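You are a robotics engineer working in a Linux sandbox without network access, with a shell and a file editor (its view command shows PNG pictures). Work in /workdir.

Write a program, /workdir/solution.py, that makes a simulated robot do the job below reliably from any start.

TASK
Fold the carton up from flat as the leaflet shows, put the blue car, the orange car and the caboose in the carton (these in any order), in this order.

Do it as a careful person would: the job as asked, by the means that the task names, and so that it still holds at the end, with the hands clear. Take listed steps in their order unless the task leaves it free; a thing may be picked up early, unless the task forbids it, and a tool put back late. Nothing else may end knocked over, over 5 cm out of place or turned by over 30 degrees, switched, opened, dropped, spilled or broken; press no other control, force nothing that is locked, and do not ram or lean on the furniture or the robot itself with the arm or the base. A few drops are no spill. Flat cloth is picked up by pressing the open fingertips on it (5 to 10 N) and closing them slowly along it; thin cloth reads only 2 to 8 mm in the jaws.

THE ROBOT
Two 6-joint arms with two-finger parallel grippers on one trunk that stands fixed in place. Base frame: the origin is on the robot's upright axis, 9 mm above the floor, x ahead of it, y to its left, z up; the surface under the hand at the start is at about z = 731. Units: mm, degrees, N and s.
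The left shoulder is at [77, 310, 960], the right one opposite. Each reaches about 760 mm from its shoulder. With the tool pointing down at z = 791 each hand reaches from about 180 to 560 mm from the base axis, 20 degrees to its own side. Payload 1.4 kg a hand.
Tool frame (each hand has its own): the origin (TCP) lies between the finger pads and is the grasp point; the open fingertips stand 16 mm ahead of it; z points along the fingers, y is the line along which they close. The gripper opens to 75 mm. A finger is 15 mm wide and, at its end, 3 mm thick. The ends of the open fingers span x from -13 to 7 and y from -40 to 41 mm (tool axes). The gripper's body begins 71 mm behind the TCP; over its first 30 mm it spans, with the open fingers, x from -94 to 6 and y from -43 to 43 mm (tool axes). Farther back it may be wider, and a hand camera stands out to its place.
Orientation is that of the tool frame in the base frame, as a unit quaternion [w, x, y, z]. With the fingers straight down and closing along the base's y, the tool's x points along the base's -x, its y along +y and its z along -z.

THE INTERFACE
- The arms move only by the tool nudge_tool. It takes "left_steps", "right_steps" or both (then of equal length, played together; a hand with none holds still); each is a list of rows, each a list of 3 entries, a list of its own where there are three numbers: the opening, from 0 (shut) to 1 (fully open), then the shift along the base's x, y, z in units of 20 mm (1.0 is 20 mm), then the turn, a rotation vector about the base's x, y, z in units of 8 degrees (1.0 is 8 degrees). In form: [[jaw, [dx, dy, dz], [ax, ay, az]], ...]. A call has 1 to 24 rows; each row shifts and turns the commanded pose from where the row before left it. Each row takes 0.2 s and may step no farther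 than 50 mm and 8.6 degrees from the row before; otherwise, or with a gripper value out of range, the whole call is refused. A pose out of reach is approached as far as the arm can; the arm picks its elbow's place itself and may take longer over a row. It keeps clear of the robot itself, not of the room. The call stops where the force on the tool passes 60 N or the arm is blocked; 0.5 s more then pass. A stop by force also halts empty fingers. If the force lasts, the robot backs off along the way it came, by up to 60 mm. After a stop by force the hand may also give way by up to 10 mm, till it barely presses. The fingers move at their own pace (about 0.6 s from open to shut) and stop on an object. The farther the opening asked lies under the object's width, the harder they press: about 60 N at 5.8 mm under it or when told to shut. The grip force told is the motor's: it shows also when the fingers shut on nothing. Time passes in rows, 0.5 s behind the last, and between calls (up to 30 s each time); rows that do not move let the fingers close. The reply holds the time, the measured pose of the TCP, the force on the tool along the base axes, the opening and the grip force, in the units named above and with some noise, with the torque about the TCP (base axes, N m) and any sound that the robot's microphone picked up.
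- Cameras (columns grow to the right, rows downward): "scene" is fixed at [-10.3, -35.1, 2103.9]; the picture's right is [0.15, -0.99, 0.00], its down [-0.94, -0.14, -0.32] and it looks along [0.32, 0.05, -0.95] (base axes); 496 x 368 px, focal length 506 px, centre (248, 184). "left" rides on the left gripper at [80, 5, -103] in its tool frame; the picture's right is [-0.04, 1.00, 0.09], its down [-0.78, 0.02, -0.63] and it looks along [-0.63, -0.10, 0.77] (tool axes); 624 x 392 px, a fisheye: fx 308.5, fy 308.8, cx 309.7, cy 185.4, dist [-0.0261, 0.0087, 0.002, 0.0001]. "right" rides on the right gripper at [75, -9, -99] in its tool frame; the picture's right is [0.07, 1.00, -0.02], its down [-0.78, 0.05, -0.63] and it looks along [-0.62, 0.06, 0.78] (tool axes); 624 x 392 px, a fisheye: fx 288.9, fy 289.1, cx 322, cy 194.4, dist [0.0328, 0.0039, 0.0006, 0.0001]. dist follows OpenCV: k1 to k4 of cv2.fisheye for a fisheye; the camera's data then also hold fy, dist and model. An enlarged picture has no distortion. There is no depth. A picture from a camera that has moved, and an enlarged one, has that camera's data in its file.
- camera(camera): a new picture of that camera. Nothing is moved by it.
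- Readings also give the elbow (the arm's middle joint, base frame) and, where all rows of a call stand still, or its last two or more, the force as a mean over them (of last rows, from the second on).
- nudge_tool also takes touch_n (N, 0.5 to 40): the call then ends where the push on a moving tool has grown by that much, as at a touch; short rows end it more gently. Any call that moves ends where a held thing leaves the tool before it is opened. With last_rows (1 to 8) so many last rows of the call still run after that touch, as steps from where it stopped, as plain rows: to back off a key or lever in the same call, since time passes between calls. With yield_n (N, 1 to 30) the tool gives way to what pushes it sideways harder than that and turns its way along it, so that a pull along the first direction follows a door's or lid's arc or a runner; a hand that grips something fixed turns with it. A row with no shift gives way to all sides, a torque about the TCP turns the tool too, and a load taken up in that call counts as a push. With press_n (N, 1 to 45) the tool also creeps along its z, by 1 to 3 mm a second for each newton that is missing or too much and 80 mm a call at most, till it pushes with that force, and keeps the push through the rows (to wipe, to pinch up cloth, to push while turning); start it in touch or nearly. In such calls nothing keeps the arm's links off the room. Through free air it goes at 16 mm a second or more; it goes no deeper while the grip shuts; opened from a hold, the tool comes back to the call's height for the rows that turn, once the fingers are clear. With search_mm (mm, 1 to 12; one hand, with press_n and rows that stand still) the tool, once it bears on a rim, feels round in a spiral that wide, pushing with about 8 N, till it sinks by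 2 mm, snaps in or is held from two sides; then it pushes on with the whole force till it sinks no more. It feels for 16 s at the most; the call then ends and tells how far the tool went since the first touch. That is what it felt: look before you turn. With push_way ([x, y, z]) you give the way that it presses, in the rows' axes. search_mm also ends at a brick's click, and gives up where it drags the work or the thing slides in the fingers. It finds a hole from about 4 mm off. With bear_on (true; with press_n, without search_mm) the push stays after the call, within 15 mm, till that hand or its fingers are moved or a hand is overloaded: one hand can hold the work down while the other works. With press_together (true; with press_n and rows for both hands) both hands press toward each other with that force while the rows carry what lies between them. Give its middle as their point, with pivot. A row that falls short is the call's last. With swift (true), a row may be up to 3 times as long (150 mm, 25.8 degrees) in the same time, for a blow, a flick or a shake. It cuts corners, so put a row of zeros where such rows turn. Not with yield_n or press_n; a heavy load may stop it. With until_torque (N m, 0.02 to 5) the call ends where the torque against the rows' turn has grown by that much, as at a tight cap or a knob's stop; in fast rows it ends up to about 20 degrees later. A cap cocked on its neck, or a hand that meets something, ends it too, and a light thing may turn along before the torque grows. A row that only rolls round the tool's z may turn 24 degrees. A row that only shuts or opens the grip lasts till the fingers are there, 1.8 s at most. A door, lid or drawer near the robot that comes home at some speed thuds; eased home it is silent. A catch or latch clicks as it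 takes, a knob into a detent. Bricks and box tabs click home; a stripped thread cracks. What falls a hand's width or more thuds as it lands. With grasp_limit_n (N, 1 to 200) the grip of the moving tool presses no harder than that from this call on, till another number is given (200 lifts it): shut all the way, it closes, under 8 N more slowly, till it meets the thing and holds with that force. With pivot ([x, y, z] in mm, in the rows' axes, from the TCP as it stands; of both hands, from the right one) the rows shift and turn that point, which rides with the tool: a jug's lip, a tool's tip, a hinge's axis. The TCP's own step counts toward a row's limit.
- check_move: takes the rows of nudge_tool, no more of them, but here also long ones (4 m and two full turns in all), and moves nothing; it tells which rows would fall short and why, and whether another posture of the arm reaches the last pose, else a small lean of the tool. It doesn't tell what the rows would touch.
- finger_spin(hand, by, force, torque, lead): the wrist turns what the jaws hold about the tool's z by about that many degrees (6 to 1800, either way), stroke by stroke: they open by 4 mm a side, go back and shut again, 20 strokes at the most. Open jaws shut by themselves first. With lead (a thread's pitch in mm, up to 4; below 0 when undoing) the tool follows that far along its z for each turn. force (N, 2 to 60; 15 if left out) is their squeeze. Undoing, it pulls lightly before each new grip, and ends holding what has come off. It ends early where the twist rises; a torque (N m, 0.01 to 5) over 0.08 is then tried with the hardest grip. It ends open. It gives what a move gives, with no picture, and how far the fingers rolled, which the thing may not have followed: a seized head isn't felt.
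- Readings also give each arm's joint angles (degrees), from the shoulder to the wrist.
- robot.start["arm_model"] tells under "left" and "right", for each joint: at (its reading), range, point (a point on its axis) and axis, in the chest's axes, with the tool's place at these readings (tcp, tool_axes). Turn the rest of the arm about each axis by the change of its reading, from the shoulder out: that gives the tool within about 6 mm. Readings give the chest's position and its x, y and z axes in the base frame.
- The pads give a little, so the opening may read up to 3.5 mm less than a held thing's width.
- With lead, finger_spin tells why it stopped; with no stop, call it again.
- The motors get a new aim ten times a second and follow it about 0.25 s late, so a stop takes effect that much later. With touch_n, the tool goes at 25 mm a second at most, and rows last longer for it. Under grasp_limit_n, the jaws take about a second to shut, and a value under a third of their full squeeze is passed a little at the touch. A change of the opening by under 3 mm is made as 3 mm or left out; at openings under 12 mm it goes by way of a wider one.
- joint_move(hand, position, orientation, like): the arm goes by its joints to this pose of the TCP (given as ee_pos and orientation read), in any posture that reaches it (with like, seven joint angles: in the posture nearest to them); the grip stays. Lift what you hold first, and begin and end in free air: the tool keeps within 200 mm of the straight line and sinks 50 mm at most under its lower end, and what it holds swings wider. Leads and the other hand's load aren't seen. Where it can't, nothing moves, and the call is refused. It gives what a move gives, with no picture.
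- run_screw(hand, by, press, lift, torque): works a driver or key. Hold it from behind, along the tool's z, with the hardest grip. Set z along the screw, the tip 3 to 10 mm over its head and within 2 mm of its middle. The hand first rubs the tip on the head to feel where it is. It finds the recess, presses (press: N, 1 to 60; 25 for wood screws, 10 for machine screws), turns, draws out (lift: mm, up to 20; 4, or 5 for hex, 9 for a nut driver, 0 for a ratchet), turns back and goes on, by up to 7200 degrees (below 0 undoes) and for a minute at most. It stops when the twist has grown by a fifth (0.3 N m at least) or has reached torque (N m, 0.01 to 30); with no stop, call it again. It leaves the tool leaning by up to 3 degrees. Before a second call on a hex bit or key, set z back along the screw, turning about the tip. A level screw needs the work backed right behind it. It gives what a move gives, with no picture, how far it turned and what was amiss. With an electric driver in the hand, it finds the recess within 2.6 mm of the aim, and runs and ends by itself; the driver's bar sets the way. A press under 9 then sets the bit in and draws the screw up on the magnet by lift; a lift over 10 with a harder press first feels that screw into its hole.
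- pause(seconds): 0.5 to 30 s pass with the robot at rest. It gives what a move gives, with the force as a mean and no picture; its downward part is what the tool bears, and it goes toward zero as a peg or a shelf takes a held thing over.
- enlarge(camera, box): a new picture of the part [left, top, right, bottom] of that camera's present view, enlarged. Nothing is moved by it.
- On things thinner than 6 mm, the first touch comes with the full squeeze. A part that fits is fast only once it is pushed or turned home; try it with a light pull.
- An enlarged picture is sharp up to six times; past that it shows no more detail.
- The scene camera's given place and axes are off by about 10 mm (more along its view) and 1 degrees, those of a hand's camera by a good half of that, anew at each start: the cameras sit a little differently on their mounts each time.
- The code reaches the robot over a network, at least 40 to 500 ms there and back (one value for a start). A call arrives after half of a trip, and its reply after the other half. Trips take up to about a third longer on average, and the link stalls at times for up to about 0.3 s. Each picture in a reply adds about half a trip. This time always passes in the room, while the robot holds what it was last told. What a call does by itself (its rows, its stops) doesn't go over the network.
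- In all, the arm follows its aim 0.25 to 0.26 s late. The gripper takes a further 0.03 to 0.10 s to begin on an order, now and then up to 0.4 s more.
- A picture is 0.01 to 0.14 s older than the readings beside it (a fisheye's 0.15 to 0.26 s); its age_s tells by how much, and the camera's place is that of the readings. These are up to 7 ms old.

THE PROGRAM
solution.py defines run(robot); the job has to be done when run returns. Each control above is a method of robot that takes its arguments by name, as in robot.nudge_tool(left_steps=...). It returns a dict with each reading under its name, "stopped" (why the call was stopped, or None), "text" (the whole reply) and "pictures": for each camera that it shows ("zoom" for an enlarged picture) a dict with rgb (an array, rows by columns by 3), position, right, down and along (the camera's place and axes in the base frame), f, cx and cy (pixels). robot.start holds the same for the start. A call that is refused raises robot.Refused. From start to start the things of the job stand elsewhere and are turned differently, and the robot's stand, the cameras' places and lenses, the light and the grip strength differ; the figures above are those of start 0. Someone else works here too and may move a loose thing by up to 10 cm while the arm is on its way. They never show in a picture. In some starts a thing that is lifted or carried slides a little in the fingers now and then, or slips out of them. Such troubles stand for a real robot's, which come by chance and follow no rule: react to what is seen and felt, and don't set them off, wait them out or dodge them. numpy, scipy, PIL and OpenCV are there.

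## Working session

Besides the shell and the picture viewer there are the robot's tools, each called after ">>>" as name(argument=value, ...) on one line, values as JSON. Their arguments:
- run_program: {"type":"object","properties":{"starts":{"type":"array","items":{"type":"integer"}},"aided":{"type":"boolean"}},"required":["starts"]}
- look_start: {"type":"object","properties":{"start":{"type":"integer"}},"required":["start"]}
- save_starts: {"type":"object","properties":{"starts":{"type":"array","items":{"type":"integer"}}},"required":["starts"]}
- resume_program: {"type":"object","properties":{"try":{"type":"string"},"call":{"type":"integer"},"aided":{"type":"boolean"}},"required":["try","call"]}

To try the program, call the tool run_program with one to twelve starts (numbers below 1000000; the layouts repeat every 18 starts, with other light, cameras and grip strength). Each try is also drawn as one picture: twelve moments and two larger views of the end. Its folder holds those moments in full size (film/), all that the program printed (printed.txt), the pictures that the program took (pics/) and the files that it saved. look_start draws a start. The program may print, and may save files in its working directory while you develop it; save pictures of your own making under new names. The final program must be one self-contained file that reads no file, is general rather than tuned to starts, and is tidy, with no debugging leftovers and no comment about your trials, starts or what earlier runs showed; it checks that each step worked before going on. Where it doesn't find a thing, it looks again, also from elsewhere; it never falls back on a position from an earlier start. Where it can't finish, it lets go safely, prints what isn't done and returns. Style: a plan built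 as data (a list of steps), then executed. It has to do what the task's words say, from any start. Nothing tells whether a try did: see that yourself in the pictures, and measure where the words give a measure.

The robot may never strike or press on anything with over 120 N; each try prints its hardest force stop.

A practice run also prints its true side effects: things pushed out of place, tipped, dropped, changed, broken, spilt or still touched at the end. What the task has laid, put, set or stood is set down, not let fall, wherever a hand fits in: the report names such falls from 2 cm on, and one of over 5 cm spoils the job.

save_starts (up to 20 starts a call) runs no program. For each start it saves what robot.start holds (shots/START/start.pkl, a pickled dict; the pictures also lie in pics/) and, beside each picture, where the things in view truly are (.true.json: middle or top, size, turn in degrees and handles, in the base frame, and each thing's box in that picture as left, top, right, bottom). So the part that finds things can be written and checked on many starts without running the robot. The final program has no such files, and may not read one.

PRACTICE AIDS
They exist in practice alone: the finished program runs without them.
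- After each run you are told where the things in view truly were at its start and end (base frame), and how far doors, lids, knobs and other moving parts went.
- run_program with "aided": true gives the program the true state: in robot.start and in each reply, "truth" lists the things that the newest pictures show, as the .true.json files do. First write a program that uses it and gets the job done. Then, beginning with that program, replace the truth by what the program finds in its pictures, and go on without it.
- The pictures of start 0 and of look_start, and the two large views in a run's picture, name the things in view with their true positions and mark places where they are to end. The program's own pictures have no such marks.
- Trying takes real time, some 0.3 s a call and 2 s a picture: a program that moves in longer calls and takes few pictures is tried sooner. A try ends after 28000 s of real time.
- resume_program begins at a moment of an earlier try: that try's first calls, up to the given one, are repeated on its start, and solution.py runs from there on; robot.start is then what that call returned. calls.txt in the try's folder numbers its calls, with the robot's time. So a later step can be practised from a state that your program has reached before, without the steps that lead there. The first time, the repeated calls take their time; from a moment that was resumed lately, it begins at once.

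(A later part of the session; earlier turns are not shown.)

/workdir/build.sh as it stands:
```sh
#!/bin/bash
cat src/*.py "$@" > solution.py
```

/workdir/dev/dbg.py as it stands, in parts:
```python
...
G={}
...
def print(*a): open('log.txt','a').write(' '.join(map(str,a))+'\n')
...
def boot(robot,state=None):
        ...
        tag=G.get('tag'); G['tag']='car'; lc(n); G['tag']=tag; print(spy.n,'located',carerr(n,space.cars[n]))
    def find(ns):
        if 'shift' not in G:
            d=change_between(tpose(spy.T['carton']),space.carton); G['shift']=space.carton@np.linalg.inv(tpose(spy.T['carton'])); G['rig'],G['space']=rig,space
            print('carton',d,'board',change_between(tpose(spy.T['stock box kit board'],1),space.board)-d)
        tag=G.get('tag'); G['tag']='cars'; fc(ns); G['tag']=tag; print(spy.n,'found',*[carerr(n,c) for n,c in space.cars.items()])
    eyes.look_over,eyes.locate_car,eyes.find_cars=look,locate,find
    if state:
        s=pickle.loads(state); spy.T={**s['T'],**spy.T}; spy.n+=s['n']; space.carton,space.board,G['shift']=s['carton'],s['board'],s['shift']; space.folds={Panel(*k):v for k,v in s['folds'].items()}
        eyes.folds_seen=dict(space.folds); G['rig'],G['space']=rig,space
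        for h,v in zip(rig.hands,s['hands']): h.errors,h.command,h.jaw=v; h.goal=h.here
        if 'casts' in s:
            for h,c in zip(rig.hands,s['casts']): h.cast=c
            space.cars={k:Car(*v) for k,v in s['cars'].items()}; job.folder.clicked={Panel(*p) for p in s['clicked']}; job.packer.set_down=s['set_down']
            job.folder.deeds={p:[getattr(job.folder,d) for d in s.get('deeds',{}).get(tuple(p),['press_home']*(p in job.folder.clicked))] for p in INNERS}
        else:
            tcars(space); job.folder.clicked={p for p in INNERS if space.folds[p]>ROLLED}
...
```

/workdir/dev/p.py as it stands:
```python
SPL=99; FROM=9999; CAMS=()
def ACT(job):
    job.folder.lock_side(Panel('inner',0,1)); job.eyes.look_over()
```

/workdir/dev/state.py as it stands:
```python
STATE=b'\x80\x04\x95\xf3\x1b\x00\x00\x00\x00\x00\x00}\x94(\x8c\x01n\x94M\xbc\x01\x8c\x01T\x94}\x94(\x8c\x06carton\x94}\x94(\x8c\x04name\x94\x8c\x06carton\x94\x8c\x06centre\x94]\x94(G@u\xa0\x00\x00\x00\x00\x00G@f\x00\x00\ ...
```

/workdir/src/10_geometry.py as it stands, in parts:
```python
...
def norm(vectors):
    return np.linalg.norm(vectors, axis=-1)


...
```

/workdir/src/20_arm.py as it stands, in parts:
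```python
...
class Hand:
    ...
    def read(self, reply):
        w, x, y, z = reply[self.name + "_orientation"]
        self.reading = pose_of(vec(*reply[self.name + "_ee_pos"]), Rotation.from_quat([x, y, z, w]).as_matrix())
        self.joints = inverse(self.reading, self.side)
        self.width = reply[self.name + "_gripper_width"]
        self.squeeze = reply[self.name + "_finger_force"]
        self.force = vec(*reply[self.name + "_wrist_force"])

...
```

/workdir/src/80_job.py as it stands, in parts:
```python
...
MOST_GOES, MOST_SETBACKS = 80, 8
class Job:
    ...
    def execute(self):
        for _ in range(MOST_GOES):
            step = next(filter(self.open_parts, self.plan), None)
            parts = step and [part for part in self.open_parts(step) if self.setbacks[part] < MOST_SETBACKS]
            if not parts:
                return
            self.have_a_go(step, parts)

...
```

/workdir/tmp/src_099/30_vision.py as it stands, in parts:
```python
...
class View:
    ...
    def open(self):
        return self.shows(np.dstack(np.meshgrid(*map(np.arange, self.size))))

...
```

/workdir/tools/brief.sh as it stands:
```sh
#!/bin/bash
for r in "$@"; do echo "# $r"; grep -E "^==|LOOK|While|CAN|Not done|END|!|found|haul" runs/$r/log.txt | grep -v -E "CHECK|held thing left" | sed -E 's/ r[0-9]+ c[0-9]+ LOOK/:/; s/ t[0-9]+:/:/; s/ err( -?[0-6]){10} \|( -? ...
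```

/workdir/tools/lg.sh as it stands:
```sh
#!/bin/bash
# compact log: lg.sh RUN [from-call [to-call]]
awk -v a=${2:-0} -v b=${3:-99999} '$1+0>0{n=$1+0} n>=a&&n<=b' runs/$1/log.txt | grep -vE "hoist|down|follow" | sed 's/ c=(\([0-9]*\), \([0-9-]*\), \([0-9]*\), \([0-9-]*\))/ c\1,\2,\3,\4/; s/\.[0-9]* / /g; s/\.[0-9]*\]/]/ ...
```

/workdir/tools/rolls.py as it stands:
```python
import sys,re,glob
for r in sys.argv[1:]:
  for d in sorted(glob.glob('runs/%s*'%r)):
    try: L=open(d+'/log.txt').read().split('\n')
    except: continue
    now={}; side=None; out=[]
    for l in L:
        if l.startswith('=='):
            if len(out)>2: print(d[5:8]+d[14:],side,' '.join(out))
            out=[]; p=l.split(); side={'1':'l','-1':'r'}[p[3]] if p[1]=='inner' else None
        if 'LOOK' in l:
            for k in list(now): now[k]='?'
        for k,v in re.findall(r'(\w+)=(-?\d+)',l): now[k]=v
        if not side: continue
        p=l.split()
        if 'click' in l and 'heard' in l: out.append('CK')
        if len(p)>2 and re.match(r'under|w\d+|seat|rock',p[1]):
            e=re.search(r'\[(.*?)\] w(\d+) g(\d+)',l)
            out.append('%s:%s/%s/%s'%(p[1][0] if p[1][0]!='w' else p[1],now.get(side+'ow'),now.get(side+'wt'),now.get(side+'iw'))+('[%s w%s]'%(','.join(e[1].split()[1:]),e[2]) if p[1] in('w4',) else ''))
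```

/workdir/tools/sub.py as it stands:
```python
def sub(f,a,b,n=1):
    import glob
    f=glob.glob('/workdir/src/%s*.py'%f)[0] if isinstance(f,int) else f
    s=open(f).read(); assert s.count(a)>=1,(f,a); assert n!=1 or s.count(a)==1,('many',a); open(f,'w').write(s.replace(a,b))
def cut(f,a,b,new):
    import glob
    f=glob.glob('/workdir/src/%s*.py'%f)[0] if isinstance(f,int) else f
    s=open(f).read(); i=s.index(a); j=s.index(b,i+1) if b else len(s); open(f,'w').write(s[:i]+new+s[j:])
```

```bash
cd /workdir && cat tools/mkstate.py; cat > tools/mkstate.py <<'E'
import sys,zlib
open('/workdir/dev/state.py','w').write('STATE=[zlib.decompress(z) for z in %r]\n'%[zlib.compress(open(f,'rb').read()) for f in sys.argv[1:]])
E
python3 - <<'E'
exec(open('/workdir/tools/sub.py').read())
sub('/workdir/dev/dbg.py',"s=pickle.loads(state);","s=min(map(pickle.loads,state),key=lambda s:norm(s['hands'][0][1][:3,3]-rig.left.reading[:3,3]));")
E
grep -B6 "^185 hover" runs/099_start76/log.txt | cut -c1-90 | tail -7; python3 tools/mkstate.py runs/099_start49/state_372.pkl $(ls runs/099_start76/state_1[67]*.pkl | tail -1); ls runs/099_start76/state_1[67]*; echo "G['splits']={'outer':2}" > dev/p.py; cat > dev/t9.py <<'E'
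def run(robot):
    global MOST_GOES
    job=boot(robot,STATE); MOST_GOES=G.get('goes',3)
    try: job.execute()
    except Trouble as e: print("CAN'T",e)
E
./build.sh dev/dbg.py dev/state.py dev/p.py dev/t9.py
```

```text
import sys,glob,os
p=sys.argv[1]
if not p.endswith('.pkl'):
    fs=glob.glob('runs/%s*/state_*.pkl'%p); n=lambda f:int(f.split('_')[-1][:-4]); lim=int(sys.argv[2]) if len(sys.argv)>2 else 1e9
    p=max([f for f in fs if n(f)<=lim],key=n); print(p)
d=open(p,'rb').read(); open('dev/state.py','w').write('STATE=%r\n'%d)
162 t309 r331 c65 LOOK 0 71 0 -3 0 -3 0 0 0 0 err 0 0 0 0 0 0 0 0 1 1 | -2 1 1
== wall -1 0 inf sb0
168 hover l sh0.84 [-2.6  0.3  1.1] [ 0.1 -0.1  0.2]
170 grip l [-0.6  1.5 -1.5] w2 g29 F [ 2 -2  0] H1 bw=90 c=(262, 176, 746, -60)
171 haul l [ 1.1 -0.3 -5.2] w2 g29 F [-6  6  2] H0 bw=89 c=(341, 82, 748, -78)
179 t351 r383 c77 LOOK 0 71 0 -3 0 -3 0 0 0 0 err -1 0 1 0 1 0 -1 0 2 3 | -1 0 0
185 hover l sh0.95 [-1.  -0.9 -1.5] [0.3 0.2 0.3]
runs/099_start76/state_162.pkl
runs/099_start76/state_179.pkl
```

>>> resume_program(try="099_start76", call=179, aided=true)

```text
start 76: the program ran to its end; ended at 558 s after 89 calls; force stops 0; side effects: none; picture: runs/101_start76/film.png
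truly, at the start (base frame, mm): carton middle [268.0, 178.0, 746.0], turned -59.0 degrees; blue car middle [423.0, -67.0, 769.0], turned -108.0 degrees; carton inside top [272.0, 180.0, 747.0], turned -59.0 degrees; orange car middle [395.0, -191.0, 770.0], turned -169.0 degrees; caboose middle [208.0, 483.0, 770.0], turned -151.0 degrees; carton right front ear middle [247.0, -3.0, 746.0], turned to 0.0 degrees (shut 90.0, open 0.0); carton right wall top middle [358.0, 27.0, 746.0], turned to 0.0 degrees (shut 90.0, open 0.0); carton right outer wall middle [341.0, 56.0, 746.0], turned to 0.0 degrees (shut 90.0, open 0.0); carton right inner wall middle [375.0, -1.0, 746.0], turned to 0.0 degrees (shut 90.0, open 0.0); carton front wall middle [172.0, 120.0, 746.0], turned to 0.0 degrees (shut 90.0, open 0.0); stock box kit board middle [266.0, 177.0, 740.0], turned -59.0 degrees; carton left back ear middle [289.0, 359.0, 746.0], turned to 0.0 degrees (shut 90.0, open 0.0); carton left outer wall middle [195.0, 299.0, 746.0], turned to 0.0 degrees (shut 90.0, open 0.0); carton right back ear middle [437.0, 111.0, 746.0], turned to 0.1 degrees (shut 90.0, open 0.0); carton left wall top middle [178.0, 328.0, 746.0], turned to -0.0 degrees (shut 90.0, open 0.0); carton back wall middle [364.0, 235.0, 746.0], turned to 0.0 degrees (shut 90.0, open 0.0)
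truly, at the end (base frame, mm): carton middle [373.0, 103.0, 746.0], turned -67.0 degrees; blue car middle [574.0, -139.0, 760.0], turned -148.0 degrees; carton inside top [377.0, 105.0, 747.0], turned -67.0 degrees; orange car middle [394.0, -191.0, 770.0], turned -169.0 degrees; caboose middle [209.0, 483.0, 770.0], turned -151.0 degrees; carton left back ear middle [403.0, 272.0, 773.0], turned to -2.6 degrees (shut 90.0, open 0.0); carton right front ear middle [343.0, -66.0, 773.0], turned to -3.1 degrees (shut 90.0, open 0.0); carton left outer wall middle [318.0, 234.0, 746.0], turned to 0.0 degrees (shut 90.0, open 0.0); carton left wall top middle [305.0, 265.0, 746.0], turned to -0.0 degrees (shut 90.0, open 0.0); carton left inner wall middle [292.0, 296.0, 746.0], turned to 0.0 degrees (shut 90.0, open 0.0); carton left front ear middle [232.0, 201.0, 773.0], turned to -3.1 degrees (shut 90.0, open 0.0); carton front wall middle [289.0, 68.0, 775.0], turned to 71.6 degrees (shut 90.0, open 0.0); stock box kit board middle [266.0, 177.0, 740.0], turned -59.0 degrees; carton right outer wall middle [428.0, -27.0, 746.0], turned to 0.0 degrees (shut 90.0, open 0.0); carton back wall middle [457.0, 138.0, 775.0], turned to 70.8 degrees (shut 90.0, open 0.0); carton right wall top middle [441.0, -59.0, 746.0], turned to -0.0 degrees (shut 90.0, open 0.0)
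truly, parts that move: carton right front ear turns from 90 (shut) to 0 (open) degrees: 0 at the start, -3.1 to 0.1 on the way, -3.1 at the end; carton right wall top turns from 90 (shut) to 0 (open) degrees: 0 at the start, 0 to 0 on the way, -0 at the end; carton right outer wall turns from 90 (shut) to 0 (open) degrees: 0 at the start, 0 to 0.2 on the way, 0 at the end; carton right inner wall turns from 90 (shut) to 0 (open) degrees: 0 at the start, 0 to 0 on the way, -0 at the end; carton front wall turns from 90 (shut) to 0 (open) degrees: 0 at the start, 0 to 97.2 on the way, 71.6 at the end; carton left back ear turns from 90 (shut) to 0 (open) degrees: 0 at the start, -2.6 to 0 on the way, -2.6 at the end; carton left outer wall turns from 90 (shut) to 0 (open) degrees: 0 at the start, 0 to 0 on the way, 0 at the end; carton right back ear turns from 90 (shut) to 0 (open) degrees: 0.1 at the start, -2.6 to 0.1 on the way, -2.6 at the end
```

>>> resume_program(try="099_start49", call=372, aided=true)

```text
start 49: the program ran to its end; ended at 964 s after 106 calls; force stops 0; side effects: none; picture: runs/102_start49/film.png
truly, at the start (base frame, mm): carton middle [459.0, 112.0, 752.0], turned -98.0 degrees; blue car middle [526.0, -154.0, 775.0], turned 5.0 degrees; carton inside top [463.0, 112.0, 754.0], turned -98.0 degrees; orange car middle [497.0, -239.0, 776.0], turned 0.0 degrees; caboose middle [529.0, 404.0, 778.0], turned -22.0 degrees; carton front wall middle [348.0, 128.0, 752.0], turned to 0.0 degrees (shut 90.0, open 0.0); carton right front ear middle [330.0, -16.0, 752.0], turned to 0.0 degrees (shut 90.0, open 0.0); carton left front ear middle [369.0, 271.0, 752.0], turned to 0.0 degrees (shut 90.0, open 0.0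); stock box kit board middle [460.0, 118.0, 746.0], turned -81.0 degrees; carton right inner wall middle [431.0, -94.0, 752.0], turned to 0.0 degrees (shut 90.0, open 0.0); carton right wall top middle [435.0, -61.0, 752.0], turned to 0.0 degrees (shut 90.0, open 0.0); carton right outer wall middle [440.0, -28.0, 752.0], turned to 0.0 degrees (shut 90.0, open 0.0); carton left outer wall middle [479.0, 253.0, 752.0], turned to 0.0 degrees (shut 90.0, open 0.0); carton left wall top middle [483.0, 286.0, 752.0], turned to 0.0 degrees (shut 90.0, open 0.0); carton left inner wall middle [488.0, 319.0, 752.0], turned to 0.0 degrees (shut 90.0, open 0.0); carton back wall middle [570.0, 97.0, 752.0], turned to 0.0 degrees (shut 90.0, open 0.0)
truly, at the end (base frame, mm): carton middle [380.0, 124.0, 752.0], turned -83.0 degrees; blue car middle [526.0, -154.0, 775.0], turned 5.0 degrees; carton inside top [384.0, 125.0, 754.0], turned -83.0 degrees; orange car middle [497.0, -239.0, 776.0], turned 0.0 degrees; caboose middle [529.0, 404.0, 778.0], turned -22.0 degrees; carton right inner wall middle [400.0, -47.0, 823.0], turned to -0.8 degrees (shut 90.0, open 0.0); carton right wall top middle [399.0, -36.0, 791.0], turned to 37.3 degrees (shut 90.0, open 0.0); carton right outer wall middle [396.0, -11.0, 770.0], turned to 35.0 degrees (shut 90.0, open 0.0); carton right front ear middle [347.0, 7.0, 784.0], turned to 82.4 degrees (shut 90.0, open 0.0); carton right back ear middle [437.0, 20.0, 782.0], turned to 86.2 degrees (shut 90.0, open 0.0); carton left wall top middle [367.0, 231.0, 813.0], turned to 92.4 degrees (shut 90.0, open 0.0); carton left front ear middle [322.0, 226.0, 784.0], turned to 89.6 degrees (shut 90.0, open 0.0); carton left outer wall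 middle [367.0, 235.0, 783.0], turned to 89.5 degrees (shut 90.0, open 0.0); carton left inner wall middle [368.0, 227.0, 783.0], turned to 87.0 degrees (shut 90.0, open 0.0); carton left back ear middle [412.0, 236.0, 782.0], turned to 89.7 degrees (shut 90.0, open 0.0); carton front wall middle [297.0, 115.0, 783.0], turned to 87.1 degrees (shut 90.0, open 0.0)
truly, parts that move: carton front wall turns from 90 (shut) to 0 (open) degrees: 0 at the start, 0 to 99.2 on the way, 87.1 at the end; carton right front ear turns from 90 (shut) to 0 (open) degrees: 0 at the start, -6 to 91.7 on the way, 82.4 at the end; carton left front ear turns from 90 (shut) to 0 (open) degrees: 0 at the start, -6 to 90 on the way, 89.6 at the end; carton right inner wall turns from 90 (shut) to 0 (open) degrees: 0 at the start, -1.8 to 12.7 on the way, -0.8 at the end; carton right wall top turns from 90 (shut) to 0 (open) degrees: 0 at the start, 0 to 90.8 on the way, 37.3 at the end; carton right outer wall turns from 90 (shut) to 0 (open) degrees: 0 at the start, 0 to 90.4 on the way, 35 at the end; carton left outer wall turns from 90 (shut) to 0 (open) degrees: 0 at the start, 0 to 90.4 on the way, 89.5 at the end; carton left wall top turns from 90 (shut) to 0 (open) degrees: 0 at the start, -0.3 to 99.5 on the way, 92.4 at the end
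```

```bash
cd /workdir; W=150 tools/lg.sh 101_start76 | sed -E 's/ t[0-9]+ r[0-9]+ c[0-9]+//; s/ err.*//; s/, approached as far as the arm can//' | head -24; W=110 tools/lg.sh 102_start49 | grep -E "^[0-9]+ w|While|LOOK" | sed -n 1,19p | sed -E 's/ (fw|bw|[lr][fb]e)=[-0-9]+//g; s/ c[0-9]+,.*//; s/ err.*//'; python3 tools/rolls.py 102
```

```text
== wall -1 0 40 sb0
187 hover l sh0 [-2 -1 2 ] [ 0 -0 0]
189 grip l [-0 1 -3] w2 g28 F [-3 4 0] H1 bw=89 lbe=-3 rbe=-3 c340,81,746,-78
190 haul l [-0 1 -6] w2 g28 F [-4 4 3] H1 bw=88 c363,100,749,-68
198 LOOK 0 71 0 -3 0 -3 0 0 0 0
204 hover l sh0 [-2 -1 -1 ] [0 0 0]
210 close l [-141 3 -3] w66 g10 F [-3 1 30] H3 c362,100,746,-68
213 tilt l [-123 4 32] w64 g11 F [-4 -5 34] H2 fw=40
214 rel l [-130 0 77] w75 g0 F [ 1 0 -3] H1 fw=15 c368,101,746,-67
221 LOOK 15 71 0 -3 0 -3 0 0 0 0
== wall -1 0 10 sb0
227 hover l sh0 [-2 -1 -0] [0 0 0]
231 close l [-139 5 -2] w65 g14 F [-5 -2 32] H1 
234 tilt l [-120 5 30] w61 g10 F [-5 -3 36] H1 fw=56
235 rel l [-129 0 77] w74 g0 F [ 1 0 -3] H1 fw=26 c373,103,746,-67
242 LOOK 26 71 0 -3 0 -3 0 0 0 0
== wall -1 0 10 sb0
249 hover l sh0 [-1 -1 1] [-0 0 -0]
253 hold l [ 0 1 -5 ] w0 g21 F [ 1 -2 30] H1 
257 hover r sh0 [-2 -4 -2] [-0 0 -0]
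260 w21 r [ 1 3 -0] w55 g0 F [ 0 0 -4] H31 fw=72 lfe=-3 rfe=-3
268 LOOK 72 71 -3 -3 -3 -3 0 0 0 0
391 w2 r [ 0 -0 -3] w75 g0 F [ 0 -3 -6] H18 riw=4 row=10 rwt=5.3
392 w4 r [ 1 1 -1] w70 g1 F [ 0 -3 -4] H18 riw=11 row=30 rwt=12.0
393 w6 r [ 1 3 -0] w48 g1 F [ 0 -1 -5] H18 riw=7 row=57 rwt=8.1
394 w8 r [0 3 3] w40 g0 F [-6 -6 2] H15 riw=7 row=90 rwt=9.3
395 w10 r [-1 -1 -3] w70 g0 F [ 5 3 -3] H18 riw=1 row=43 rwt=1.4
396 w12 r [2 6 5 ] w43 g0 F [-5 -4 0] H18 riw=1 row=58 rwt=1.7
397 w14 r [2 0 2] w10 g0 F [2 0 2] H19 riw=1 row=64 rwt=2.2
398 w16 r [ 2 -0 2] w2 g29 F [-2 -1 2] H19 riw=0 row=66 rwt=2.7
399 w18 r [3 0 2] w2 g30 F [-4 -2 2] H18 riw=4 row=59 rwt=15.2
400 w20 r [ 3 -1 1 ] w2 g30 F [-2 -3 3] H17 riw=7 row=30 rwt=62.7
401 w22 r [1 0 2] w3 g31 F [-1 -4 17] H19 riw=12 row=12 rwt=90.8
402 w24 r [ 2 -1 0] w2 g30 F [ 5 5 -1] H18 riw=2 row=40 rwt=57.8
403 w26 r [ 0 -3 2] w2 g30 F [-6 -9 5] H18 riw=-1 row=81 rwt=17.9
404 w28 r [ 2 -1 0] w2 g30 F [ 6 4 -2] H19 riw=-1 row=43 rwt=36.2
405 w30 r [3 1 0] w30 g0 F [ 3 2 -1] H18 riw=-0 row=38 rwt=37.3
413 t832 r182 c30 LOOK 73 73 83 82 82 80 38 38 30 36
429 w12 l [1 0 0] w50 g0 F [-2 2 0] H26 liw=6 low=89 lwt=61 row=36
439 w2 l [ 1 -1 1] w42 g0 F [-2 1 -1] H23
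440 w3 l [-0 -4 3] w38 g1 F [-4 1 6] H23 liw=31 lwt=99.5
10249 l u:39/45/1 w12:89/61/6 w2:90/61/5 w3:90/99/31 CK w24:90/80/100 w12:90/80/100 w15:90/80/100 w12:90/80/100 w18:90/80/100 s:90/80/100 r:90/81/98 s:90/81/98 r:90/83/96 s:90/84/95 r:90/87/92 w3:90/88/92
```

```bash
cd /workdir && ls runs | tail -5 && wc -l src/*.py && cat tools/clean.py
```

```text
099_start52
099_start76
100_start0
101_start76
102_start49
   113 src/10_geometry.py
   293 src/20_arm.py
   207 src/30_vision.py
   135 src/40_carton.py
   197 src/45_tracking.py
   146 src/47_cars.py
   211 src/50_space.py
   236 src/60_eyes.py
   604 src/70_folding.py
   174 src/75_packing.py
   122 src/80_job.py
  2438 total
# builds the final single file without debug hooks
import glob,re
s=''.join(open(f).read() for f in sorted(glob.glob('/workdir/src/*.py')))
s=s.replace('''        for a, b in SPLIT(ways):
            self.rig.play({worker: ways[a:b], hold.hand: counter[a:b]}, step=9, grasp_limit_n=squeeze)
''','''        self.rig.play({worker: ways, hold.hand: counter}, step=9, grasp_limit_n=squeeze)
''')
s=re.sub(r'(?m)^ *DBG\d?\(.*\n','',s)
assert 'DBG' not in s and 'SPLIT' not in s
open('/workdir/solution.py','w').write(s.rstrip()+'\n'); compile(s,'s','exec')
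```

```bash
cd /workdir && python3 tools/clean.py && cp solution.py tmp/clean_103.py && mkdir -p tmp/src_103 && cp src/*.py tmp/src_103/ && wc solution.py && cat src/80_job.py
```

```text
  2412  15248 125651 solution.py
# ---------------------------------------------------------------- the job

# A step treats each of its parts in any order. Progress tells how far a part is (1 is done),
# prospects how hard it would be where the carton lies, and act has one go at it.
Step = namedtuple("Step", "text parts progress prospects act urgency", defaults=[lambda part: 0])
MOST_GOES, MOST_SETBACKS = 80, 8


class Job:
    """Holds the plan, and works through it with a look at the work after each go."""

    def __init__(self, robot):
        self.rig, self.space = Rig(robot), Space(TABLE_MIDDLE, TABLE_MIDDLE)
        self.mover = Mover(self.rig, self.space)
        self.eyes = Eyes(self.rig, self.space, self.mover)
        self.folder = folder = Folder(self.rig, self.space, self.mover, self.eyes)
        self.packer = packer = Packer(self.rig, self.space, self.mover, self.eyes, folder)
        self.done, self.setbacks = set(), Counter()
        self.plan = [
            Step("clear the flat carton of cars", list(MODELS), self.car_clear, lambda name: [NO_EFFORT], packer.set_aside),
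            Step("raise the front and the back wall", WALLS, self.wall_up, folder.moves.wall_raisings, folder.raise_wall),
            Step("fold the four ears in", EARS, self.ear_in, folder.moves.ear_sweeps, folder.tuck_ear),
            Step("raise the side walls", OUTERS, self.side_up, folder.moves.side_sweeps, folder.raise_side),
            Step("roll the side walls over till their tabs click", INNERS, folder.lockedness, folder.lockings, folder.lock_side,
                 self.uncurled),
            Step("put the cars in the carton", list(MODELS), self.car_packed, packer.prospects, packer.pack, packer.urgency),
        ]

    def car_clear(self, name):
        """A car that stands over the card's edge would be tipped by the folding."""
        space = self.space
        untouched = max(map(space.folds.get, WALLS)) < FLAT and not self.setbacks[name]
        return not (untouched and name in space.cars and beside(space.cars[name], space.card()).min() < 4)

    def has_rolled_side(self):
        return any(self.space.folds[inner] > CURLED for inner in INNERS)

    def wall_up(self, wall):
        return self.space.folds[wall] / 50 + self.has_rolled_side()

    def ear_in(self, ear):
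        return self.space.folds[ear] / (74 - 4 * self.setbacks[ear]) + self.has_rolled_side()

    def side_up(self, outer):
        return max(self.space.folds[panel] for panel in side_flap(outer)) / 18

    def uncurled(self, inner):
        """A flap that has sprung back curled is best left till the other side holds the walls upright."""
        return self.space.folds[inner] < CURLED or is_rolled(inner, self.space.folds)

    def car_packed(self, name):
        gently = name in self.packer.set_down or self.setbacks[name] > 2
        return (name in self.space.packed()) * (1 if gently else 0.05)

    def open_parts(self, step):
        """The parts that aren't done; one that was done has to fall back clearly to be taken up again."""
        for part in step.parts:
            if step.progress(part) >= 1:
                self.done.add(part)
            elif step.progress(part) < 0.75:
                self.done.discard(part)
        return [part for part in step.parts if part not in self.done]

    def make_room(self, step, part, effort):
        """Slides the carton to where the part is easier to get at; if nothing else helps, a car is set aside for that."""
        haul = self.folder.moves.better_place(step.prospects, part, effort)
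        if not haul and effort == np.inf and self.space.handles() and (name := self.packer.hindrance()):
            self.packer.set_aside(name)
            self.eyes.look_over()
            haul = self.folder.moves.better_place(step.prospects, part, effort)
        if haul:
            self.folder.shift_carton(haul)
            self.eyes.look_over()

    def have_a_go(self, step, parts):
        """Treats the easiest of the parts, and looks whether that has brought it on."""
        moves, self.space.restlessness = self.folder.moves, 0
        efforts = {part: moves.effort(step.prospects, part) for part in parts}
        part = min(parts, key=lambda part: min(efforts[part], 90) + 50 * self.setbacks[part] - 95 * step.urgency(part))
        before, effort = step.progress(part), efforts[part] + 6 * self.setbacks[part]
        DBG5(self, part, efforts)
        try:
            if effort > EASY:
                self.make_room(step, part, effort)
            self.space.restlessness = 12 * self.setbacks[part]
            step.act(part)
        except Trouble as trouble:
            print("While trying to %s: %s" % (step.text, trouble))
            self.mover.back_off()
        self.space.restlessness = 0
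        self.eyes.look_over()
        if step.progress(part) < min(1, before + 0.08):
            self.setbacks[part] += 1
        else:
            self.rig.left.wariness = self.rig.right.wariness = 0.0

    def execute(self):
        for _ in range(MOST_GOES):
            step = next(filter(self.open_parts, self.plan), None)
            parts = step and [part for part in self.open_parts(step) if self.setbacks[part] < MOST_SETBACKS]
            if not parts:
                return
            self.have_a_go(step, parts)

    def finish(self):
        """Takes the hands away and tells what isn't done."""
        self.mover.back_off()
        for hand in self.rig.hands:
            with suppress(Trouble):
                self.mover.withdraw(hand)
        for step in filter(self.open_parts, self.plan):
            print("Not done: %s (%d of %d left)" % (step.text, len(self.open_parts(step)), len(step.parts)))


def run(robot):
    job = Job(robot)
    try:
        job.eyes.survey()
        job.execute()
    except Trouble as trouble:
        print("Can't go on: %s" % trouble)
    job.finish()
```

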